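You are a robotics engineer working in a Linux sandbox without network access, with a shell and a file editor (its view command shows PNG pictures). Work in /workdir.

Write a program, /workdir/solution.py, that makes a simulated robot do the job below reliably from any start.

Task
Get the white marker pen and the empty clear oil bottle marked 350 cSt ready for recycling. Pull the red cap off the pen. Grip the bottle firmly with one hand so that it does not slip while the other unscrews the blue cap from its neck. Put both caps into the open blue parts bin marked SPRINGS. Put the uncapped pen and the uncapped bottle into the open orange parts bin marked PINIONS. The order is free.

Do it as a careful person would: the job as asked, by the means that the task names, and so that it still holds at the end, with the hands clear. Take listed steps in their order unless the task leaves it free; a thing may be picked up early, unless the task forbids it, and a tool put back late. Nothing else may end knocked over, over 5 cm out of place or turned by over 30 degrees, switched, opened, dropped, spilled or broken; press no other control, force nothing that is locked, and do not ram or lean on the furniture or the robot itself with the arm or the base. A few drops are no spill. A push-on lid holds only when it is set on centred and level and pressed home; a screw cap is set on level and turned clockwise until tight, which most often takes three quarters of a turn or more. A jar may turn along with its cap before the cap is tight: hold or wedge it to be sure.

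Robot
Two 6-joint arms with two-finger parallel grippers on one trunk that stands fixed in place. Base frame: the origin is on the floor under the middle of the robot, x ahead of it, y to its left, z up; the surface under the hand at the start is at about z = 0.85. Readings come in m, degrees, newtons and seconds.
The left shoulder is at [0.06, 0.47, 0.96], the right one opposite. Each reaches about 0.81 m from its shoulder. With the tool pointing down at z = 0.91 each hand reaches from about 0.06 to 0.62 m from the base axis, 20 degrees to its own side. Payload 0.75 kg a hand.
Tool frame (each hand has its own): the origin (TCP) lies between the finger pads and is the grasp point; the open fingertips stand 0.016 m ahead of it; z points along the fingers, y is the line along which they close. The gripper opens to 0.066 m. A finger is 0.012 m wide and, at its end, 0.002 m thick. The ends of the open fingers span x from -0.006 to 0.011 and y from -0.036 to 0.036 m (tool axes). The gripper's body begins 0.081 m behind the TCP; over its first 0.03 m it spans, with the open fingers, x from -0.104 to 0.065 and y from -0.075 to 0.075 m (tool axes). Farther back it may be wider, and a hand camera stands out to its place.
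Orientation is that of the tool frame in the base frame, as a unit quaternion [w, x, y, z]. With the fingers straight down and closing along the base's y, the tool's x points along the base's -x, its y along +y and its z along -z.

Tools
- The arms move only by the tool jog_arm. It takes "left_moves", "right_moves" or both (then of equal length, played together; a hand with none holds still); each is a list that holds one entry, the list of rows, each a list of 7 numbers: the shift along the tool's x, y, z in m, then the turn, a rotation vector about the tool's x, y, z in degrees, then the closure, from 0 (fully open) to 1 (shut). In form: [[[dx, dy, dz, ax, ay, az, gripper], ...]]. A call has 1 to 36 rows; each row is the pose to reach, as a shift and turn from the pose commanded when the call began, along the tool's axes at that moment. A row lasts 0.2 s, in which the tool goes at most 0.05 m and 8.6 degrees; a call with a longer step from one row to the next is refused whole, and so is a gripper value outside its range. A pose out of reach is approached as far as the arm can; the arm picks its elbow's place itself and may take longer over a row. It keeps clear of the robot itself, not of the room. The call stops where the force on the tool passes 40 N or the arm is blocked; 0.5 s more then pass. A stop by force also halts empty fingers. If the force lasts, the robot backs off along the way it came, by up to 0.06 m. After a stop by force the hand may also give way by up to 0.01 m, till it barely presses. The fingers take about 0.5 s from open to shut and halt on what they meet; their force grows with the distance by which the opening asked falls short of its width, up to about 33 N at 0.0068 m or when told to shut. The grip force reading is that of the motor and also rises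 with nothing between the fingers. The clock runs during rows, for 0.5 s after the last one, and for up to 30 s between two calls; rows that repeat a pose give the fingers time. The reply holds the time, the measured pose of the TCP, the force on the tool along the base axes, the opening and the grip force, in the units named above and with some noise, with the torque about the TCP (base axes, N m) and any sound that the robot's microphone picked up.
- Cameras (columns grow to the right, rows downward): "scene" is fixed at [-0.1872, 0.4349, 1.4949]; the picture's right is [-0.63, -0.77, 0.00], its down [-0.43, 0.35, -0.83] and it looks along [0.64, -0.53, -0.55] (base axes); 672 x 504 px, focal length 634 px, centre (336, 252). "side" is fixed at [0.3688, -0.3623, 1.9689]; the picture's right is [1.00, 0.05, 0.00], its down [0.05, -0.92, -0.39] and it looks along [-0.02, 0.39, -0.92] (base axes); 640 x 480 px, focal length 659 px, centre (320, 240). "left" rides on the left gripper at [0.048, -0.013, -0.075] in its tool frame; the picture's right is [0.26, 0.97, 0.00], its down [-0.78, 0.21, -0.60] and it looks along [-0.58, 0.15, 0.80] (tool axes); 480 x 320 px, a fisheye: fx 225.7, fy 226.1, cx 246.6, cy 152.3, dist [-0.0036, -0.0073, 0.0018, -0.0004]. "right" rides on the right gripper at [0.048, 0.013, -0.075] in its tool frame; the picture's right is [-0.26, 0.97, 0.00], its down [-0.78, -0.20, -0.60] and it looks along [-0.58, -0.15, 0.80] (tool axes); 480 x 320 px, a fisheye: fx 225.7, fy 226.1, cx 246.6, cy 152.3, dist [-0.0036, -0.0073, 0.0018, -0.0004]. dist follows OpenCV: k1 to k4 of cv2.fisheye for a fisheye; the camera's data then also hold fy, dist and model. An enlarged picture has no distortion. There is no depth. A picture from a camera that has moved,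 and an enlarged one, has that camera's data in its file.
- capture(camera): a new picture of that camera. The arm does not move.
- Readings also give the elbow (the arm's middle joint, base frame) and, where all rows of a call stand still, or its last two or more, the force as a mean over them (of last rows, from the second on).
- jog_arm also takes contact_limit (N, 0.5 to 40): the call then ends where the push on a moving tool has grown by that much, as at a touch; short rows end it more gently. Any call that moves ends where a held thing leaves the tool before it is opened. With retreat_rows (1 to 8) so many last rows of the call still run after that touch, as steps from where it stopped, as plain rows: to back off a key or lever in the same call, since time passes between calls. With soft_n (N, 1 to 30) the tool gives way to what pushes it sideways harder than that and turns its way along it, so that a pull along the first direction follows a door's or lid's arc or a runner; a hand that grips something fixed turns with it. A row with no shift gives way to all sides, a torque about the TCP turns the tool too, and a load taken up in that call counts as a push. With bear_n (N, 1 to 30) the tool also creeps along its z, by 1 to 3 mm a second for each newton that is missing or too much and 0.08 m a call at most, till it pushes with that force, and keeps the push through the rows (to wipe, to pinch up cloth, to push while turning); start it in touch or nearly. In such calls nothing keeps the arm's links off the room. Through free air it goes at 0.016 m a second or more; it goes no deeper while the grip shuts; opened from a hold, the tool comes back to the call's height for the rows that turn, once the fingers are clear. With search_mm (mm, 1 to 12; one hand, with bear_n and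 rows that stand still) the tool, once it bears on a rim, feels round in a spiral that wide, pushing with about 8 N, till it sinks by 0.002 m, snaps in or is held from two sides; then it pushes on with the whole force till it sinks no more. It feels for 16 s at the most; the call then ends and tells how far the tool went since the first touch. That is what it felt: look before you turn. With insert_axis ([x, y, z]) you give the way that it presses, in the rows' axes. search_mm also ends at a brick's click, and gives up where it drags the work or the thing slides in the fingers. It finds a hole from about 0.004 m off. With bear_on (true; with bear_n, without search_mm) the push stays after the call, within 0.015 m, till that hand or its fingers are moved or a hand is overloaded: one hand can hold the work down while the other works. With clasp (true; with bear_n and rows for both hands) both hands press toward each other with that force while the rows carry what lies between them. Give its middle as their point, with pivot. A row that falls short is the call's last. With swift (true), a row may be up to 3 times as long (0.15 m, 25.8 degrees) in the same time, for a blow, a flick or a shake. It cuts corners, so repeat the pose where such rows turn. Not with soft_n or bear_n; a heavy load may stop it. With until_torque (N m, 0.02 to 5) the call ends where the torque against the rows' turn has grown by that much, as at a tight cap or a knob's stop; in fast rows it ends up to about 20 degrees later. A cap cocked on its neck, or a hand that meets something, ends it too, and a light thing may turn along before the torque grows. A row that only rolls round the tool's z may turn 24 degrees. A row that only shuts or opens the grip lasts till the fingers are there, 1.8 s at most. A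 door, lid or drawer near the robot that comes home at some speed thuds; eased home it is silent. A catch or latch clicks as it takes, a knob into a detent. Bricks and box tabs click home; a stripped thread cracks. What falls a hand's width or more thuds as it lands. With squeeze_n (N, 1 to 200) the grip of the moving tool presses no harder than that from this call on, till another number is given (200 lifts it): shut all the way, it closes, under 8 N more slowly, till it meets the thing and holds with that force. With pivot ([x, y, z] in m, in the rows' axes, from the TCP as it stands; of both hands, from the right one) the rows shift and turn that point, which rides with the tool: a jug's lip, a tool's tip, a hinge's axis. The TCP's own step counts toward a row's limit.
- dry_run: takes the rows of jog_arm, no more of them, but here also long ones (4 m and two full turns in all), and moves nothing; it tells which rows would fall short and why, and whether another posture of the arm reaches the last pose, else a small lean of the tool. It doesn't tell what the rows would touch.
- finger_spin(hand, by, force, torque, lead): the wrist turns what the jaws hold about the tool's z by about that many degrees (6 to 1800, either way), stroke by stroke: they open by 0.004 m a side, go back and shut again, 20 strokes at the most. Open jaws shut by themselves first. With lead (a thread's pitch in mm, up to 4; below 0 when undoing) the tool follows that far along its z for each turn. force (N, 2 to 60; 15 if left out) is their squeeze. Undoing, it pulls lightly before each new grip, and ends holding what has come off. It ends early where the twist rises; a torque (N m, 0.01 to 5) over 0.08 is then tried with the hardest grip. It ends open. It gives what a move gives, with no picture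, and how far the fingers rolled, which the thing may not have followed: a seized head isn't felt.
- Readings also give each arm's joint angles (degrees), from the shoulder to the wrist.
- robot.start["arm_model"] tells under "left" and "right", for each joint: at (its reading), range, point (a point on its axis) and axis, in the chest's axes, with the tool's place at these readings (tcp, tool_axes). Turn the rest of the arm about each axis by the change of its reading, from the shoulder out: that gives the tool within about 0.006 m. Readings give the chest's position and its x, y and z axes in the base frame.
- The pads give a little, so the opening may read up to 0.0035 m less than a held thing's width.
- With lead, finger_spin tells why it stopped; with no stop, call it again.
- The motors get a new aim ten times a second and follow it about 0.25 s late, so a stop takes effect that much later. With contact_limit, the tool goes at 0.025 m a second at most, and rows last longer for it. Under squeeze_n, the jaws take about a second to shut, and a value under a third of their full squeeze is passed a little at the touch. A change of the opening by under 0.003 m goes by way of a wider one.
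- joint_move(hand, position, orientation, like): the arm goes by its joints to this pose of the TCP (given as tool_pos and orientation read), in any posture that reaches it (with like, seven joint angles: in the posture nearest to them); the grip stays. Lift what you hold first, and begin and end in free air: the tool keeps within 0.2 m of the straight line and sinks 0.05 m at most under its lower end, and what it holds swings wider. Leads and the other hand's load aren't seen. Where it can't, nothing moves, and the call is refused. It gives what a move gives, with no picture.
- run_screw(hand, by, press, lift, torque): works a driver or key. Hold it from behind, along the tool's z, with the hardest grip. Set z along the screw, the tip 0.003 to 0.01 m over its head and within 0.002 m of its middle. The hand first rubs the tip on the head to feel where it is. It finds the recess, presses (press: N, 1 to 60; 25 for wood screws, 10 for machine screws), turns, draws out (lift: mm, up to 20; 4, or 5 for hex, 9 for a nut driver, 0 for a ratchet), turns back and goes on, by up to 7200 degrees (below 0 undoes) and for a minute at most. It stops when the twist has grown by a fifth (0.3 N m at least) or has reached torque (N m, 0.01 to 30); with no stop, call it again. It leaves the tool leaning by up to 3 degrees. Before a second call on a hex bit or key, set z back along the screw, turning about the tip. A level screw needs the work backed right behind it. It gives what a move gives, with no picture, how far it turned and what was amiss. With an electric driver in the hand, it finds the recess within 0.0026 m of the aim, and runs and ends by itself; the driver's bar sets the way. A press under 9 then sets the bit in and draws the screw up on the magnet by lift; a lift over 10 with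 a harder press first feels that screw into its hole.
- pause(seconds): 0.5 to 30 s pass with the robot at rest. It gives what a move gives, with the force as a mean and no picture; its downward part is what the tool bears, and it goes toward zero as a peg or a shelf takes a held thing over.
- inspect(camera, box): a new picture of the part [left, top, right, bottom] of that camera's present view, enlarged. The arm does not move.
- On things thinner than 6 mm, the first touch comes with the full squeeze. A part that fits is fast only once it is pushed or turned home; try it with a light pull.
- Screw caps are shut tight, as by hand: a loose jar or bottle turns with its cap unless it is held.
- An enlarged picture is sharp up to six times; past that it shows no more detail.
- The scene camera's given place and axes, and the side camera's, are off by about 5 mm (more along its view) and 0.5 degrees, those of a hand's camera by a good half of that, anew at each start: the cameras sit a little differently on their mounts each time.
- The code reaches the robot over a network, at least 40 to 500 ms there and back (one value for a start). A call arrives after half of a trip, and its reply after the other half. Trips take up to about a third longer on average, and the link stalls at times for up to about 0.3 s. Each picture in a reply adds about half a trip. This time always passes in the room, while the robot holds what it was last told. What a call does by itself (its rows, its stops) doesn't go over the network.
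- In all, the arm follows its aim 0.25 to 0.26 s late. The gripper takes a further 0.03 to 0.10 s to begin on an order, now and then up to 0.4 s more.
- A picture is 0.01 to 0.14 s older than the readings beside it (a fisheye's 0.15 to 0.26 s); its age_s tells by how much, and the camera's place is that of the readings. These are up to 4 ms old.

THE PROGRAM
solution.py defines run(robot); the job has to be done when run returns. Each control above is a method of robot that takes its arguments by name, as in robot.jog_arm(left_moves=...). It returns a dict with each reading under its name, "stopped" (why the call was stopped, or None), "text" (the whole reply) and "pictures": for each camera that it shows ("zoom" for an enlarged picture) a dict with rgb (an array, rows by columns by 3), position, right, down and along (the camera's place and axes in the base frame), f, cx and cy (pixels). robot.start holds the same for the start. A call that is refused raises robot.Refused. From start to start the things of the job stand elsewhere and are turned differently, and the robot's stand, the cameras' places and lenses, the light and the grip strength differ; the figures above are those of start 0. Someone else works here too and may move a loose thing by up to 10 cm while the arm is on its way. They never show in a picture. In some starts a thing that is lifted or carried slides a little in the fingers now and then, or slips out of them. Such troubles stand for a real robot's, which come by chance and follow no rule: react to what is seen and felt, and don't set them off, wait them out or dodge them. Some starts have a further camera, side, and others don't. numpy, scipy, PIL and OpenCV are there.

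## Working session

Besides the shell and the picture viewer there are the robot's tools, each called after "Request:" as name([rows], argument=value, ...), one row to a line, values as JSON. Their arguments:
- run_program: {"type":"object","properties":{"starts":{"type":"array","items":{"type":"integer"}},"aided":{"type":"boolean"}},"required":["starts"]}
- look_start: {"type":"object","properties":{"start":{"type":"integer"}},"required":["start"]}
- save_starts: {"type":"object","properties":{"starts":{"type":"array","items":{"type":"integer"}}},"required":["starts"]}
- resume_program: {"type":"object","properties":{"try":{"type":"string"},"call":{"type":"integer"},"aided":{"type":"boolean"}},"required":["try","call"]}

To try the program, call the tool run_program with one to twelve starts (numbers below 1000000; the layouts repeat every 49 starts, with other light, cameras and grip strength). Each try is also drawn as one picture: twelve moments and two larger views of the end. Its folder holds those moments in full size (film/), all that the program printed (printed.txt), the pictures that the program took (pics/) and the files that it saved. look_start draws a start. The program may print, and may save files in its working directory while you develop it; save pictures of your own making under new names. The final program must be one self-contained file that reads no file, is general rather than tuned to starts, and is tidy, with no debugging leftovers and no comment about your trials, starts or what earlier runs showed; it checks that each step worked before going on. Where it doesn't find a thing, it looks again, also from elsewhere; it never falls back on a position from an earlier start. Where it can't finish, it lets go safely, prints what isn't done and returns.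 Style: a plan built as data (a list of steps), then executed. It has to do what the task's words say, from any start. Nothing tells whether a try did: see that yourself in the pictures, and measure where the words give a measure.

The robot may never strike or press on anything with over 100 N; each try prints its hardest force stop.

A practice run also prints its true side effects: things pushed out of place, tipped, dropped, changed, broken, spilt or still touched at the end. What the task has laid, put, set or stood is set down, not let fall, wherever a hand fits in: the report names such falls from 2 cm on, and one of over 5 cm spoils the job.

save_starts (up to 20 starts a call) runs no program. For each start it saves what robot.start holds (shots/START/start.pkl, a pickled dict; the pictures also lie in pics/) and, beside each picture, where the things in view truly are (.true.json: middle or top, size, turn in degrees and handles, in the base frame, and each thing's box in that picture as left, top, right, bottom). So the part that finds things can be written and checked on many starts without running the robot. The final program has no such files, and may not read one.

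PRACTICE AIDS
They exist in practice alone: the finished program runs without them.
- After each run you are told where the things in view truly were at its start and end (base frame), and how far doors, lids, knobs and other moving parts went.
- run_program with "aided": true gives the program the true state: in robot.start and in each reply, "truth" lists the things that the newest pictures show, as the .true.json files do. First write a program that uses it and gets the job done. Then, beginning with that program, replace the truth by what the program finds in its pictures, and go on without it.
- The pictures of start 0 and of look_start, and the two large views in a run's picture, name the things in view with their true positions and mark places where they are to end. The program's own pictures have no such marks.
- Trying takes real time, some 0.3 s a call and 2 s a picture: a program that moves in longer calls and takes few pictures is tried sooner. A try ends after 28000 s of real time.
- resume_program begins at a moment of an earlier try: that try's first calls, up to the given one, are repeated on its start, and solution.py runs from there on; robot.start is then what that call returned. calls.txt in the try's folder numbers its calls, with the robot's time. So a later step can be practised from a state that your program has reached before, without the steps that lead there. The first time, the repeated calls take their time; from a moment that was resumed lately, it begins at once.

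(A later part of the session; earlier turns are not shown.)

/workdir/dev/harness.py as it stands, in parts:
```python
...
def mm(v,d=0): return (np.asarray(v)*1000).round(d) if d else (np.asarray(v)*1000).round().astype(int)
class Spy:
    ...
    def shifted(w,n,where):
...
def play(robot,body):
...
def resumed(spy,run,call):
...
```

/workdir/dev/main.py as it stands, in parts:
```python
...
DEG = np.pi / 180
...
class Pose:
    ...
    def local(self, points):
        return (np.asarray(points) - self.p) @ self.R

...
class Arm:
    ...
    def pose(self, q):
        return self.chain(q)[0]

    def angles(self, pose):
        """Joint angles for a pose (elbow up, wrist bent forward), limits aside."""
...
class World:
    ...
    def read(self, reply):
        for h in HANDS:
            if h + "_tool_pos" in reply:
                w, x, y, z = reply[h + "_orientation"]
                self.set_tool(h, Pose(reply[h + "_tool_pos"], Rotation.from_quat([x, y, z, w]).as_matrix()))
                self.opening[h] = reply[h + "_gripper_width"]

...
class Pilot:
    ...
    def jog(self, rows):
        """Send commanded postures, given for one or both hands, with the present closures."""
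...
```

Request:
resume_program(try="023_start27", call=15, aided=true)

```text
start 27: the program ran to its end; ended at 69 s after 12 calls; force stops 0; side effects: none; picture: runs/025_start27/film.png
truly, at the start (base frame, m): marker pen middle [0.46, -0.109, 0.858], turned 0.0 degrees; marker cap middle [0.46, -0.162, 0.859], turned 0.0 degrees; parts bin middle [0.287, -0.2, 0.875], turned -170.0 degrees; parts bin middle [0.335, 0.085, 0.875], turned -23.0 degrees; damper oil bottle middle [0.37, 0.22, 0.905], turned 130.0 degrees; oil bottle cap middle [0.37, 0.22, 0.955], turned 130.0 degrees; wheel hub middle [0.599, -0.046, 0.904], turned to 0.0 degrees (shut 0.0, open 360.0); rear axle middle [0.599, -0.008, 0.904], turned to 0.0 degrees (shut 0.0, open 360.0); pinion gear middle [0.621, -0.033, 0.907], turned to -0.0 degrees (shut 0.0, open 360.0)
truly, at the end (base frame, m): marker pen middle [0.44, -0.063, 0.858], turned -84.0 degrees; marker cap middle [0.387, -0.069, 0.859], turned -84.0 degrees; parts bin middle [0.287, -0.2, 0.875], turned -170.0 degrees; parts bin middle [0.335, 0.085, 0.875], turned -23.0 degrees; damper oil bottle middle [0.37, 0.22, 0.905], turned 130.0 degrees; oil bottle cap middle [0.37, 0.22, 0.955], turned 130.0 degrees; wheel hub middle [0.599, -0.046, 0.904], turned to 0.0 degrees (shut 0.0, open 360.0); rear axle middle [0.599, -0.008, 0.904], turned to 0.0 degrees (shut 0.0, open 360.0); pinion gear middle [0.621, -0.033, 0.907], turned to -0.0 degrees (shut 0.0, open 360.0); pocket lap timer middle [0.62, 0.59, 0.859], turned -90.0 degrees; spur gear middle [0.61, -0.304, 0.859], turned -90.0 degrees; battery pack middle [0.6, 0.42, 0.862], turned -83.0 degrees; parts tray middle [0.61, -0.33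, 0.863], turned -90.0 degrees; model car chassis middle [0.723, 0.0, 0.918], turned -90.0 degrees; plus battery lead middle [0.703, 0.028, 0.914]; spur gear middle [0.61, -0.354, 0.859], turned -90.0 degrees
truly, parts that move: wheel hub turns from 0 (shut) to 360 (open) degrees: 0 at the start, 0 to 0 on the way, 0 at the end; rear axle turns from 0 (shut) to 360 (open) degrees: 0 at the start, 0 to 0 on the way, 0 at the end; pinion gear turns from 0 (shut) to 360 (open) degrees: -0 at the start, -0 to -0 on the way, -0 at the end; transmitter steering wheel turns from 0 (shut) to 35 (open) degrees: 0 at the start, 0 to 0 on the way, 0 at the end
before lag a [ 0.4  0.7 -0.5 -0.5  0.1 -0.1] c [ 0.3 -1.8 -0.3 -1.  -0.3  1.3] [ 355  -80 1008] [ 541 -296 1026]
again lag a [ 0.3  0.6 -0.5 -0.   0.2 -0.1] c [ 0.2 -1.9  0.  -0.7 -0.4  0.8] [ 356  -81 1007] [ 541 -296 1026]
0.0168 3.6
0.05 None 0.0168
0.1 None 0.0168
0.14 None 0.0168
loose None 0.0176
```

```bash
cd /workdir && grep -n "uncap>take>shut" runs/023_start27/log.txt | head -1 | cut -c1-120; cat > solution.py <<'E'
import os
for k in ('OMP_NUM_THREADS','OPENBLAS_NUM_THREADS'): os.environ[k]='1'
import sys; sys.path.insert(0,'/workdir/dev')
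import harness
from harness import *
def body(spy):
    job=resumed(spy,'023_start27',CALL); w,p=job.world,job.pilot; h='right'; arm=w.arms[h]
    q0=p.aims[h].copy(); A=arm.pose(q0); qa=arm.angles(A.shifted(Z*.06)); qb=qa+np.array([-12,-8,8,10,-10,10])*DEG; qc=qa+np.array([-35,-5,5,10,-10,10])*DEG
    def to(q): p.jog({h:list(np.linspace(p.aims[h],q,10)[1:])+[q]}); return w.q[h].copy()
    def probe(tag):
        to(qb); a=to(qa); c=to(qc); print(tag,'lag a',((qa-a)/DEG).round(2),'c',((qc-c)/DEG).round(2),mm(arm.pose(a).p),mm(arm.pose(c).p))
    r=spy.jog_arm(right_moves=[[[0]*6+[1]]*2],squeeze_n=4); print(r['right_gripper_width'],r['right_grasp_force'])
    r=spy.jog_arm(right_moves=[[[0,0,-.03*k,0,0,0,1] for k in range(1,7)]]); w.read(r); print(r['stopped'],r['right_gripper_width']); print(r['text'][:700])
    p.aims[h]=w.q[h].copy(); print('stop at',mm(arm.pose(w.q[h]).p),'local',mm(A.local(arm.pose(w.q[h]).p)))
    p.jog({'left':list(np.linspace(p.aims['left'],p.aims['left']-np.array([30,10,0,0,0,0])*DEG,12)[1:])})
    probe('after'); probe('again')
CALL=24
def run(robot): harness.play(robot,body)
E
```

```text
51:24 uncap>take>shut>jaws L3 p[350  -7 949] F[-9 16  0] w15.6 t49
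```

```bash
cd /workdir && cat solution.py && ls && wc -l src/*.py && cat build.py
```

```text
import os
for k in ('OMP_NUM_THREADS','OPENBLAS_NUM_THREADS'): os.environ[k]='1'
import sys; sys.path.insert(0,'/workdir/dev')
import harness
from harness import *
def body(spy):
    job=resumed(spy,'023_start27',CALL); w,p=job.world,job.pilot; h='right'; arm=w.arms[h]
    q0=p.aims[h].copy(); A=arm.pose(q0); qa=arm.angles(A.shifted(Z*.06)); qb=qa+np.array([-12,-8,8,10,-10,10])*DEG; qc=qa+np.array([-35,-5,5,10,-10,10])*DEG
    def to(q): p.jog({h:list(np.linspace(p.aims[h],q,10)[1:])+[q]}); return w.q[h].copy()
    def probe(tag):
        to(qb); a=to(qa); c=to(qc); print(tag,'lag a',((qa-a)/DEG).round(2),'c',((qc-c)/DEG).round(2),mm(arm.pose(a).p),mm(arm.pose(c).p))
    r=spy.jog_arm(right_moves=[[[0]*6+[1]]*2],squeeze_n=4); print(r['right_gripper_width'],r['right_grasp_force'])
    r=spy.jog_arm(right_moves=[[[0,0,-.03*k,0,0,0,1] for k in range(1,7)]]); w.read(r); print(r['stopped'],r['right_gripper_width']); print(r['text'][:700])
    p.aims[h]=w.q[h].copy(); print('stop at',mm(arm.pose(w.q[h]).p),'local',mm(A.local(arm.pose(w.q[h]).p)))
    p.jog({'left':list(np.linspace(p.aims['left'],p.aims['left']-np.array([30,10,0,0,0,0])*DEG,12)[1:])})
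    probe('after'); probe('again')
CALL=24
def run(robot): harness.play(robot,body)
__pycache__
build.py
chk.py
dev
m.py
mont.py
pics
runs
shots
solution.py
src
start0
survey.py
  362 src/a_geometry.py
  178 src/b_vision.py
  309 src/c_world.py
  119 src/d_find.py
  303 src/e_plan.py
  128 src/f_motion.py
  478 src/g_job.py
 1877 total
import glob,sys
src=''.join(open(f).read() for f in sorted(glob.glob('/workdir/src/*.py'))).rstrip()+'\n'
open('/workdir/dev/main.py','w').write(src)
if len(sys.argv)>1 and sys.argv[1]=='final': open('/workdir/solution.py','w').write(src)
```

```bash
cd /workdir && cat src/f_motion.py
```

```text
# ------------------------------------------------------------------ motion

FRICTION = np.array([0.17, 0.8, 0.45, 0.17, 0.17, 0.18]) * DEG


class Lag:
    """How far each joint of an arm trails its command: by its sag, plus or minus its friction."""

    def __init__(self):
        self.sag, self.friction = np.zeros(6), FRICTION.copy()
        self.P = np.array([np.diag([DEG, 0.4 * f]) ** 2 for f in FRICTION])

    def learn(self, lag, ways, moved):
        """Update from the lag after a move that each joint ended in a way of -1, 1 or none."""
        self.P[:, 0, 0] += (0.3 * DEG) ** 2 * min(1, moved / (30 * DEG))
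        for j in np.flatnonzero(ways):
            h = np.array([1, ways[j]])
            variance = h @ self.P[j] @ h + (0.2 * DEG) ** 2
            gain = self.P[j] @ h / variance
            miss = lag[j] - self.sag[j] - ways[j] * self.friction[j]
            step = gain * np.clip(miss, -2.5 * np.sqrt(variance), 2.5 * np.sqrt(variance))
            self.sag[j] += step[0]
            self.friction[j] = max(self.friction[j] + step[1], 0.05 * DEG)
            self.P[j] -= variance * np.outer(gain, gain)


class Pilot:
    """Moves the arms to postures of the estimate, making up for their sag and friction."""

    def __init__(self, robot, world):
        self.robot, self.world = robot, world
        self.aims = {h: world.q[h].copy() for h in HANDS}
        self.lags = {h: Lag() for h in HANDS}
        self.closure = {h: 1 - min(world.opening[h] / OPEN, 1) for h in HANDS}
        self.heard = ""

    def call(self, name, **arguments):
        try:
            reply = getattr(self.robot, name)(**arguments)
        except self.robot.Refused as refusal:
            raise Trouble(f"{name} was refused: {refusal}") from None
        self.world.read(reply)
        self.heard += str(reply.get("heard", ""))
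        return reply

    def follow(self, hand, legs):
        """Go through the postures of each leg, easing in and out of it."""
        world, arm, lag = self.world, self.world.arms[hand], self.lags[hand]
        start, rows = world.q[hand], [self.aims[hand]]
        q, offset = world.joints(hand), lag.sag - world.errors[hand + " joints"]
        preload = self.aims[hand] - start - lag.sag
        for leg in legs:
            knots = [rows[-1]]
            for goal in leg:
                preload = (preload + 8 * (goal - q)).clip(-lag.friction, lag.friction)
                knots.append(goal + offset + preload)
                q = goal
            poses = [arm.pose(knot) for knot in knots]
            steps = [max(np.array(a.apart(b)) / (0.04, 7.5 * DEG)) + 1e-6 for a, b in zip(poses, poses[1:])]
            ends = np.cumsum([0] + steps)
            count = int(ends[-1] + 2.99)
            speed = np.minimum(np.arange(1, count + 1), np.arange(count, 0, -1)).clip(0, 3)
            marks = np.cumsum(speed) / speed.sum() * ends[-1]
            rows += list(np.column_stack([np.interp(marks, ends, column) for column in np.transpose(knots)]))
        driven = (abs(preload) == lag.friction) & (abs(q - world.joints(hand)) > 0.15 * DEG)
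        self.jog({hand: rows[1:]})
        lag.learn(self.aims[hand] - world.q[hand], np.sign(preload) * driven, abs(world.q[hand] - start).max())

    def jog(self, rows):
        """Send commanded postures, given for one or both hands, with the present closures."""
        count = max(map(len, rows.values()))
        for first in range(0, count, 22):
            moves, aims = {}, {}
            for hand, qs in rows.items():
                arm = self.world.arms[hand]
                part = (qs + qs[-1:] * count)[first:min(first + 22, count)]
                steps = [arm.pose(self.aims[hand]).inverse() @ arm.pose(q) for q in part]
                moves[hand + "_moves"] = [[[*s.p.tolist(), *(turn_of(s.R) / DEG).tolist(), self.closure[hand]]
                                           for s in steps]]
                aims[hand] = part[-1]
            stopped = self.call("jog_arm", **moves)["stopped"]
            if stopped:
                self.aims.update({hand: self.world.q[hand].copy() for hand in rows})
                raise Trouble(f"a move was stopped: {stopped}")
            self.aims.update(aims)

    def line(self, hand, pose):
        arm = self.world.arms[hand]
        start = self.world.tool(hand)
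        shares = np.linspace(0, 1, int(start.apart(pose)[0] / 0.008) + 2)[1:]
        qs = [arm.angles(start.toward(pose, share)) for share in shares]
        if abs(np.diff([self.world.joints(hand)] + qs, axis=0)).max() > 40 * DEG or arm.slack(qs[-1]) < -15 * DEG:
            raise Trouble(f"the {hand} arm can't go straight to its aim")
        return qs

    def glide(self, hand, pose, tolerance=0.01, tries=3):
        """Go straight to a pose, and correct till the tool is that near to it."""
        for _ in range(tries):
            self.follow(hand, [self.line(hand, pose)])
            distance, angle = self.world.tool(hand).apart(pose)
            if distance < tolerance and angle < 8 * tolerance + DEG:
                return

    def travel(self, hand, goal, opening=None):
        """Go through free air to a posture."""
        route = plan_route(Room(self.world, hand, opening), self.world.joints(hand), goal)
        if route is None:
            raise Trouble(f"no clear way for the {hand} hand")
        if opening:
            self.closure[hand] = 1 - opening / OPEN
        self.follow(hand, route)

    def shove(self, shifts, roll=0.0):
        """Shift the commands, and roll them about the fingers, wherever the hands have got to."""
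        count = int(max(3, abs(roll) / (8 * DEG) + 1, max(map(norm, shifts.values())) / 0.01 + 1))
        rows = {}
        for hand, shift in shifts.items():
            arm = self.world.arms[hand]
            start = arm.pose(self.aims[hand])
            rows[hand] = [arm.angles(start.shifted(t * shift) @ Pose(R=turn(Z * t * roll)))
                          for t in np.linspace(0, 1, count + 1)[1:]]
        self.jog(rows)

    def jaws(self, hand, opening):
        self.closure[hand] = float(np.clip(1 - opening / OPEN, 0, 1))
        self.jog({hand: [self.aims[hand]] * 3})
```

```bash
cd /workdir && cat src/g_job.py
```

```text
# ----------------------------------------------------------------- the job

LOOKOUTS = [np.array([0.42, y, TABLE]) for y in (0.14, -0.14, 0.42, -0.42)]


class Missing(Trouble):
    """A thing has been searched for everywhere in vain."""


class Job:
    """The robot's actions.  Each checks its result and raises Trouble if that is amiss."""

    def __init__(self, robot):
        self.world = World(robot.start)
        self.pilot = Pilot(robot, self.world)
        views = [self.world.view(camera, picture) for camera, picture in robot.start["pictures"].items()]
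        for view in views:
            self.world.observe(view)
        self.seek(views)
        self.world.survey_bench(views)

    # Looking

    def capture(self, camera):
        return self.world.view(camera, self.pilot.call("capture", camera=camera)["pictures"][camera])

    def seek(self, views, suspects=()):
        """Find the lost and the suspect things anew.  What lies in a bin moves with it."""
        world = self.world
        for thing in world.separate():
            if thing.lost or thing in suspects:
                before = thing.pose
                contents = [t for t in world.known() if t is not thing and self.lies_in(t, thing)]
                thing.lost = not find(world, views, thing) and not thing.holder
                if contents and norm(thing.pose.p - before.p) > 0.008:
                    way = thing.pose.R[:, 0] * np.sign(thing.pose.R[:, 0] @ before.R[:, 0])
                    for content in contents:
                        world.let_go(content, Pose(thing.pose.p, axes(Z, way)) @ before.inverse() @ content.pose)

    def look(self, cameras, *needed):
        """Look with some cameras; with more till the needed things are seen; with all if one is amiss."""
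        world, views, seen, suspects = self.world, [], set(), set()
        holders = [thing.holder for thing in needed if thing.holder]
        for camera in dict.fromkeys([*cameras, *holders, *world.cameras, *HANDS]):
            if len(views) >= len(cameras) and not suspects and seen.issuperset(needed):
                return
            views.append(self.capture(camera))
            shown, missing = world.observe(views[-1])
            seen |= shown
            suspects |= missing | {t for t in needed if t in shown and not t.holder and camera in HANDS
                                   and paleness(world, views[-1], t) < -0.3}
        if suspects:
            world.doubt(0.01)
        self.seek(views, suspects | set(needed) - seen)

    def confirm(self, cameras, thing):
        """Check that a thing is still where the plan has it."""
        before = self.world.where(thing)
        self.look(cameras, thing)
        after = self.world.where(thing)
        axis = 0 if thing.name in BINS else 2
        if thing.lost or norm(after.p - before.p) > 0.025 or after.R[:, axis] @ before.R[:, axis] < 0.96:
            raise Trouble(f"the {thing.name} is not where it was")

    def check_load(self, hand):
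        """Check that a hand still has its load, and see how that lies between the fingers now."""
        thing = self.world.held(hand)
        if self.is_empty(hand):
            raise Trouble(f"the {thing.name} has slipped out of the {hand} hand")
        self.world.loosen(thing.name, GRIPPED)
        self.look([hand])

    def peer(self, thing, spot, distance):
        """Look for a thing from above a spot, with a free hand if there is one."""
        world = self.world
        hands = HANDS if spot[1] > 0 else HANDS[::-1]
        for hand in [h for h in hands if not world.held(h)] or hands:
            score, pose = plan_look(world, hand, spot, distance)
            if score > 0:
                with contextlib.suppress(Trouble):
                    self.make_way(hand, [pose])
                    self.pilot.travel(hand, world.arms[hand].angles(pose), None if world.held(hand) else OPEN)
                    return self.look([hand], thing)

    def search(self, thing):
        """Look for a lost thing where it was last; unless it was stowed, then in the bins and all over the bench."""
        marks = [thing] if thing.stowed else dict.fromkeys([thing, *map(self.world.things.get, BINS)])
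        spots = [(np.append(t.pose.p[:2], TABLE), 0.24) for t in marks if t.pose]
        for spot, distance in spots + [(spot, 0.36) for spot in LOOKOUTS if not thing.stowed]:
            if thing.lost:
                self.peer(thing, spot, distance)

    def locate(self, *things):
        """Make sure of where things are, looking from other places if need be."""
        world = self.world
        self.look(world.cameras, *[t for t in world.separate() if t.lost and not t.stowed])
        if any(thing.lost for thing in things):
            self.clear_away()
            self.look(world.cameras, *things)
        for thing in things:
            self.search(thing)
            if thing.lost:
                raise Missing(f"the {thing.name} is nowhere to be seen")

    def review(self):
        """Take the hands away and look whether all that was stowed still lies in its bin."""
        self.clear_away()
        self.look(self.world.cameras, *self.world.separate())
        for thing in self.world.separate():
            if thing.stowed:
                self.search(thing)
        self.clear_away()

    def is_empty(self, hand):
        return self.world.opening[hand] < 0.006

    def lies_in(self, thing, container):
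        at_rest = not thing.holder and (thing.stowed or not thing.lost)
        return at_rest and self.world.bin_at(thing.pose.p) is container

    # Moving out of the way

    def park(self, hand):
        if not self.world.held(hand) and abs(self.world.joints(hand) - PARK).max() > 10 * DEG:
            self.pilot.travel(hand, PARK)

    def clear_away(self):
        for hand in HANDS:
            with contextlib.suppress(Trouble):
                self.park(hand)

    def make_way(self, hand, poses):
        """Take the other hand away from where this one is to go."""
        world, aside = self.world, other(hand)
        if not world.held(aside):
            return self.park(aside)
        mine, room = Room(world, hand, alone=True), Room(world, aside)
        for swing, lift in itertools.product(range(0, 90, 12), (0, 6, 12)):
            goal = world.joints(aside) - np.array([swing, lift, 0, 0, 0, 0]) * DEG
            mine.limbs = Room.limbs_of(world, aside, goal)
            if (min(mine.gap_to(world.arms[hand].angles(pose)) for pose in poses) >= ROOMY
                    and room.gap(goal) > 0.03):
                if swing or lift:
                    self.pilot.travel(aside, goal)
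                return
        raise Trouble(f"the {aside} hand can't make way")

    def withdraw(self, hand):
        """Take a hand out from among the things: back along its fingers or up, whichever is freer."""
        world, arm = self.world, self.world.arms[hand]
        room, tool = Room(world, hand), world.tool(hand)
        if room.gap(world.joints(hand)) < 0.02:
            def freedom(way):
                qs = [arm.angles(tool.shifted(way * t)) for t in (0.2, 0.5, 1)]
                return sum(map(room.gap, qs)) + min(0, arm.slack(qs[-1]))
            ways = [STANDOFF * unit(share * Z - (1 - share) * tool.R[:, 2]) for share in (0.1, 0.5, 1)]
            self.pilot.glide(hand, tool.shifted(max(ways, key=freedom)), tries=1)

    def recover(self):
        """After trouble: note what has slipped, and free the hands."""
        world = self.world
        for hand in HANDS:
            if thing := world.held(hand):
                with contextlib.suppress(Trouble):
                    self.pilot.jaws(hand, 0)
                if self.is_empty(hand):
                    world.let_go(thing, world.where(thing))
                    thing.lost = True
        for hand in sorted(HANDS, key=lambda h: world.held(h) is not None):
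            with contextlib.suppress(Trouble):
                if not world.held(hand) and self.pilot.closure[hand] == 1:
                    self.pilot.jaws(hand, world.opening[hand] + RELEASE)
                self.withdraw(hand)

    # Gripping and letting go

    def take(self, hand, thing, hold, inner):
        """Bring a hand to a grip on a thing, looking on the way, and shut it."""
        world, pilot, opening = self.world, self.pilot, opening_for(hold)
        arm = world.arms[hand]

        def aim(distance):
            return backed(settled(world, thing, world.where(thing) @ inner, opening), distance)

        if not thing.holder:
            self.make_way(hand, [aim(0), aim(STANDOFF)])
            above = hovering(Room(world, hand, opening), aim(STANDOFF), thing)
            if above:
                pilot.travel(hand, arm.angles(above), opening)
                self.confirm([hand, *world.cameras], thing)
        pilot.travel(hand, arm.angles(aim(STANDOFF)), opening)
        for distance, cameras in ((0.03, world.cameras), (0.01, [])):
            self.confirm([hand, *cameras], thing)
            if Room(world, hand, but=thing).rate([aim(0), aim(distance)], 0.02, -0.002) < 0:
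                raise Trouble(f"the way to the {thing.name} is not free")
            pilot.glide(hand, aim(distance), 0.002 + distance / 10)
        pilot.glide(hand, aim(0), 0.0025, 2)
        self.shut(hand, thing, hold)

    def shut(self, hand, thing, hold):
        self.pilot.jaws(hand, 0)
        if not hold.width - 0.0045 < self.world.opening[hand] < hold.width + 0.003:
            raise Trouble(f"the {hand} hand did not get the {thing.name}")

    def attach(self, hand, thing, pose):
        """Note that a thing, last seen at pose, now lies centred between a hand's fingers."""
        inner = self.world.tool(hand).inverse() @ pose
        inner = Pose(inner.p * [1, 0, 1], axes(inner.R[:, 2] * [1, 0, 1], inner.R[:, 0]))
        self.world.put(thing, inner, GRIPPED, hand)
        thing.lost = thing.stowed = False

    def fetch(self, thing, options, sequel):
        """Pick a thing up by the best (hand, hold, handicap) from which the sequel can be planned."""
        world, choices = self.world, []
        for hand, hold, handicap in options:
            score, inner = (-1, None) if world.held(hand) else plan_pick(world, hand, thing, hold)
            if score > 0:
                saved, opening = world.save(), world.opening[hand]
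                thing.pose, thing.holder, world.opening[hand] = inner.inverse(), hand, hold.width
                score += 10 * (sequel()[0] > 0) - handicap
                world.restore(saved)
                world.opening[hand] = opening
                choices.append((score, hand, hold, inner))
                if score > 12.1:
                    break
        if not choices:
            raise Trouble(f"neither hand can get at the {thing.name}")
        _, hand, hold, inner = max(choices, key=lambda choice: choice[0])
        self.take(hand, thing, hold, inner)
        self.attach(hand, thing, thing.pose)
        self.pilot.glide(hand, world.tool(hand).shifted(Z * (0.07 if world.bin_at(world.where(thing).p) else 0.03)))
        self.check_load(hand)
        self.look(world.cameras)

    def planned(self, thing, sequel):
        """The plan of the sequel for a held thing, which is set down for another grip if there is none."""
        for _ in range(2):
            score, plan = sequel()
            if score > 0:
                return plan
        self.set_down(thing)
        raise Trouble(f"the {thing.name} needs another grip")

    def set_down(self, thing):
        score, pose = plan_release(self.world, thing, None)
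        if score < 0:
            raise Trouble(f"no room to set the {thing.name} down")
        self.release(thing, None, pose)

    def give_up(self, thing):
        """Set a thing down on the bench if a hand still has it."""
        for _ in range(3):
            if thing.holder:
                try:
                    self.set_down(thing)
                except Trouble:
                    self.recover()

    def release(self, thing, target, inner):
        """Lower a held thing to a pose in a bin or on the bench, let go and draw back."""
        world, pilot, hand = self.world, self.pilot, thing.holder
        grip_then = thing.pose

        def aim(height):
            return ((target.pose @ inner if target else inner) @ thing.pose.inverse()).shifted(Z * height)

        def check(*cameras):
            world.loosen(thing.name, GRIPPED)
            if target:
                self.confirm([hand, *cameras], target)
            else:
                self.look([hand, *cameras])
            if self.is_empty(hand) or np.greater(thing.pose.apart(grip_then), (0.012, 15 * DEG)).any():
                raise Trouble(f"the {thing.name} has slid in the fingers")

        self.make_way(hand, [aim(0), aim(STANDOFF)])
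        pilot.travel(hand, world.arms[hand].angles(aim(STANDOFF + 0.01)))
        check(*world.cameras)
        if Room(world, hand).rate([aim(0), aim(0.025)], 0.012, -0.004) < 0:
            raise Trouble(f"the way down is not free for the {thing.name}")
        for height in (0.045, 0.012):
            pilot.glide(hand, aim(height), 0.0025 + height / 30)
            check()
        pilot.glide(hand, aim(0), 0.004, 2)
        if self.is_empty(hand):
            raise Trouble(f"the {thing.name} has slipped out of the {hand} hand")
        pose, tool = world.where(thing), aim(0)
        pilot.jaws(hand, world.opening[hand] + RELEASE)
        for nudged in [t for t in world.known() if t is target or target and self.lies_in(t, target)]:
            world.loosen(nudged.name, RESTING / 5)
        world.let_go(thing, pose)
        thing.stowed = bool(target)
        pilot.glide(hand, tool.shifted(Z * 0.03), tries=1)
        pilot.glide(hand, tool.shifted(Z * (STANDOFF + 0.015)), tries=1)

    # Taking caps off

    def apart(self, axis, cap_hand):
        return (self.world.tool(cap_hand).p - self.world.tool(other(cap_hand)).p) @ axis

    def pull(self, thing, cap_hand):
        """Draw the hands apart till the cap is well clear; either arm may have to do most of it."""
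        axis = self.world.where(thing).R[:, 2]
        start = self.apart(axis, cap_hand)
        for share in (1, 0.3, 1.7, 0.3):
            lack = 2 * PULL - (self.apart(axis, cap_hand) - start)
            if lack < 0.025 or any(map(self.is_empty, HANDS)):
                return
            with contextlib.suppress(Trouble):
                self.pilot.shove({cap_hand: axis * lack * share / 2, other(cap_hand): -axis * lack * (1 - share / 2)})
        raise Trouble(f"the cap does not come off the {thing.name}")

    def unscrew(self, thing, cap_hand):
        """Turn the cap stroke by stroke under a light pull, till it comes away."""
        world, pilot, holder = self.world, self.pilot, other(cap_hand)
        hold, tension = HOLDS[thing.name]["cap"], 0.02
        across = world.tool(cap_hand).R[:, 0] @ world.where(thing).R
        inner = Pose(Z * (thing.seat + TIP - hold.depth), axes(-Z, across))
        for _ in range(5):
            axis = world.where(thing).R[:, 2]
            start = self.apart(axis, cap_hand)
            try:
                pilot.shove({holder: -axis * tension, cap_hand: axis * 0.002})
                pilot.shove({cap_hand: 0 * axis}, -STROKE)
                if self.apart(axis, cap_hand) - start < 0.006:
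                    pilot.shove({holder: axis * tension, cap_hand: -axis * 0.002})
            except Trouble:
                tension *= 0.7
            if self.apart(axis, cap_hand) - start > 0.006 or any(map(self.is_empty, HANDS)):
                return
            pilot.jaws(cap_hand, opening_for(hold))
            back = world.joints(cap_hand)
            back[5] = world.arms[cap_hand].angles(world.where(thing) @ inner)[5]
            pilot.follow(cap_hand, [sweep(world.arms[cap_hand], world.joints(cap_hand), back, False)])
            self.confirm([cap_hand], thing)
            pilot.glide(cap_hand, world.where(thing) @ inner, 0.002)
            self.shut(cap_hand, thing, hold)
        raise Trouble(f"the cap does not come off the {thing.name}")

    def sort_out(self, thing, cap_hand, inners):
        """After a pull, note which hand has what.  inners: the thing's pose in each hand before it."""
        world, cap, holder = self.world, thing.cap, other(cap_hand)
        seated = Pose(Z * thing.seat)
        thing.cap = None
        self.attach(holder, thing, world.tool(holder) @ inners[holder])
        self.attach(cap_hand, cap, world.tool(cap_hand) @ inners[cap_hand] @ seated)
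        full = [hand for hand in HANDS if not self.is_empty(hand)]
        if len(full) < 2:
            joined = "pop" not in self.pilot.heard
            if full:
                lacking, place = (cap, seated) if full == [holder] else (thing, Pose())
                world.put(lacking, inners[full[0]] @ place, 2 * GRIPPED, full[0])
                view = self.capture(full[0])
                match = world.search(view, lacking, world.screens(view, lacking))
                joined = match.score > 0.5 if match.share > 0.4 else joined
                self.attach(other(full[0]), lacking, world.where(lacking))
            if joined:
                hand = (full or [holder])[0]
                thing.cap, cap.pose, cap.holder = cap, None, None
                self.attach(hand, thing, world.tool(hand) @ inners[hand])
            raise Trouble(f"a hand has lost its hold on the {thing.name}")

    # The steps of the plan

    def uncap(self, thing):
        world, pilot, holds = self.world, self.pilot, HOLDS[thing.name]
        bins = [world.things[name] for name in BINS]
        self.locate(thing, *bins)
        nearer = HANDS[int(bins[0].pose.p[1] < bins[1].pose.p[1])]

        def roles():
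            """The hand that gets the cap, and the hold that is left for the free hand."""
            by_cap = thing.pose.inverse().p[2] > thing.seat - 0.015
            return (thing.holder, holds["body"]) if by_cap else (other(thing.holder), holds["cap"])

        def sequel():
            return plan_meeting(world, thing, *roles())

        if not thing.holder:
            self.fetch(thing, [(hand if part == "cap" else other(hand), holds[part], (hand != nearer) + 0.2 * k)
                               for hand in (nearer, other(nearer)) for k, part in enumerate(holds)], sequel)
        first, (cap_hand, hold) = thing.holder, roles()
        self.park(other(first))
        tool, inner = self.planned(thing, sequel)
        pose = tool @ thing.pose
        pilot.travel(first, world.arms[first].angles(tool))
        pilot.glide(first, tool)
        self.check_load(first)
        if np.greater(world.where(thing).apart(pose), (0.02, 12 * DEG)).any():
            raise Trouble(f"the {thing.name} has slid in the fingers")
        self.take(other(first), thing, hold, inner)
        pose, pilot.heard = world.where(thing), ""
        inners = {hand: world.tool(hand).inverse() @ pose for hand in HANDS}
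        self.attach(other(cap_hand), thing, pose)
        if thing.name == "bottle":
            self.unscrew(thing, cap_hand)
        self.pull(thing, cap_hand)
        self.sort_out(thing, cap_hand, inners)
        for hand in HANDS:
            self.check_load(hand)

    def stow(self, thing, target):
        self.locate(thing, target)

        def sequel():
            return plan_release(self.world, thing, target)

        if not self.lies_in(thing, target):
            if not thing.holder:
                hands = HANDS if target.pose.p[1] > 0 else HANDS[::-1]
                self.fetch(thing, [(hand, LOOSE_HOLDS[thing.name], 0.5 * k) for k, hand in enumerate(hands)], sequel)
            hand = thing.holder
            self.release(thing, target, self.planned(thing, sequel))
            self.look([hand], target, thing)
            self.search(thing)
        thing.stowed = self.lies_in(thing, target)
        if not thing.stowed:
            raise Trouble(f"the {thing.name} is not in the {target.name}")


# ---------------------------------------------------------------- the plan

Step = namedtuple("Step", "action names")

PLAN = [
    Step("uncap", ["pen"]),
    Step("stow", ["red cap", "blue bin"]),
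    Step("stow", ["pen", "orange bin"]),
    Step("uncap", ["bottle"]),
    Step("stow", ["blue cap", "blue bin"]),
    Step("stow", ["bottle", "orange bin"]),
]
ATTEMPTS = 6


def state(job, step):
    """A step is done, due, or waits for a cap to come off."""
    thing, *rest = [job.world.things[name] for name in step.names]
    if step.action == "uncap":
        return "due" if thing.cap else "done"
    if thing.cap or thing not in job.world.separate():
        return "waiting"
    return "done" if job.lies_in(thing, *rest) else "due"


def work(job, attempts):
    """Do the steps that are due, those first whose thing is in a hand."""
    things = job.world.things
    while due := [k for k, step in enumerate(PLAN) if state(job, step) == "due" and attempts[k] < ATTEMPTS]:
        k = min(due, key=lambda k: things[PLAN[k].names[0]].holder is None)
        step = PLAN[k]
        attempts[k] += 1
        try:
            getattr(job, step.action)(*[things[name] for name in step.names])
        except Trouble as trouble:
            print(f"{step.action} {step.names[0]}: {trouble}")
            job.recover()
            attempts[k] += 2 * isinstance(trouble, Missing)
            if attempts[k] >= ATTEMPTS:
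                job.give_up(things[step.names[0]])


def run(robot):
    job, attempts = Job(robot), [0] * len(PLAN)
    for _ in range(3):
        work(job, attempts)
        job.review()
        undone = [step for step in PLAN if state(job, step) != "done"]
        if not undone:
            print("Done: both caps are in the blue bin, the pen and the bottle in the orange bin.")
            break
    for step in undone:
        print("Not done:", step.action, " in the ".join(step.names))
    for thing in job.world.separate():
        if thing.stowed and thing.lost:
            print(f"The {thing.name} was laid in its bin, but the last pictures do not show it.")
```

Request:
resume_program(try="023_start27", call=24, aided=true)

```text
start 27: the program ran to its end; ended at 69 s after 9 calls; force stops 0; side effects: marker is still touched; picture: runs/026_start27/film.png
truly, at the start (base frame, m): marker pen middle [0.46, -0.109, 0.858], turned 0.0 degrees; marker cap middle [0.46, -0.162, 0.859], turned 0.0 degrees; parts bin middle [0.287, -0.2, 0.875], turned -170.0 degrees; parts bin middle [0.335, 0.085, 0.875], turned -23.0 degrees; damper oil bottle middle [0.37, 0.22, 0.905], turned 130.0 degrees; oil bottle cap middle [0.37, 0.22, 0.955], turned 130.0 degrees; wheel hub middle [0.599, -0.046, 0.904], turned to 0.0 degrees (shut 0.0, open 360.0); rear axle middle [0.599, -0.008, 0.904], turned to 0.0 degrees (shut 0.0, open 360.0); pinion gear middle [0.621, -0.033, 0.907], turned to -0.0 degrees (shut 0.0, open 360.0)
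truly, at the end (base frame, m): marker pen middle [0.552, 0.196, 1.036], turned 34.0 degrees; marker cap middle [0.581, 0.151, 1.051], turned 34.0 degrees; parts bin middle [0.287, -0.2, 0.875], turned -170.0 degrees; parts bin middle [0.335, 0.085, 0.875], turned -23.0 degrees; damper oil bottle middle [0.37, 0.22, 0.905], turned 130.0 degrees; oil bottle cap middle [0.37, 0.22, 0.955], turned 130.0 degrees; spur gear middle [0.61, -0.304, 0.859], turned -90.0 degrees; parts tray middle [0.61, -0.33, 0.863], turned -90.0 degrees; spur gear middle [0.61, -0.354, 0.859], turned -90.0 degrees; cleaning swab middle [0.665, 0.252, 0.855], turned -22.0 degrees; rear axle middle [0.599, -0.008, 0.904], turned to 0.0 degrees (shut 0.0, open 360.0); plus battery lead middle [0.703, 0.028, 0.914]; gear grease lid middle [0.742, 0.106, 0.884], turned -87.0 degrees; dusting brush middle [0.588, -0.494, 0.858], turned -20.0 degrees; jar holder middle [0.742, 0.106, 0.879], turned -108.0 degrees; gear grease jar middle [0.742, 0.106, 0.877], turned -87.0 degrees
truly, parts that move: wheel hub turns from 0 (shut) to 360 (open) degrees: 0 at the start, 0 to 0 on the way, 0 at the end; rear axle turns from 0 (shut) to 360 (open) degrees: 0 at the start, 0 to 0 on the way, 0 at the end; pinion gear turns from 0 (shut) to 360 (open) degrees: -0 at the start, -0 to -0 on the way, -0 at the end; lap timer start key slides from 0 (shut) to 1 (open) mm: -0 at the start, -0 to -0 on the way, -0 at the end
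0.0164 5.8
stopped in row 5 (right hand): the held thing left the tool; the commanded pose is now the measured one 0.0048
clock: 51.3
left_tool_pos: [0.3498, -0.0114, 0.9535]
left_orientation: [-0.089, -0.666, 0.688, -0.273]
left_ft_force: [0.8, -1.3, 1.4]
left_ft_torque: [0.24, 0.06, -0.05]
left_gripper_width: 0.0156
left_grasp_force: 32.8
left_joint angles: [57.7, 22.0, 0.0, 86.5, 5.4, 38.2, 142.6]
left_elbow: [0.15, 0.3281, 1.2161]
right_tool_pos: [0.3809, -0.1133, 1.0049]
right_orientation: [-0.286, 0.683, 0.671, 0.035]
right_ft_force: [4.8, 2.2, 4.9]
right_ft_torque: [-0.19, 0.14, 0.15]
right_gripper_width: 0.0048
right_grasp_force: 0.1
right_joint angles: [34.7, 23.6, 0.0, 74.0, 33.7, 85.1, 122.0]
right_elbow: [0.204, -0.3699, 1.211]
right joints allow a turn about the tool's z of: [50.0, -290.0]
chest po
stop at [ 381 -113 1005] local [ -3   3 -74]
after lag a [ 0.1  0.2 -0.8 -0.4  0.4  0.1] c [-0.1 -1.9 -0.4 -0.6 -0.1  0.8] [ 354  -79 1003] [ 539 -293 1023]
again lag a [ 0.   0.3 -0.9 -0.2  0.6 -0.2] c [-0.1 -1.8 -0.6 -0.3 -0.1  0.8] [ 354  -79 1002] [ 539 -294 1022]
```

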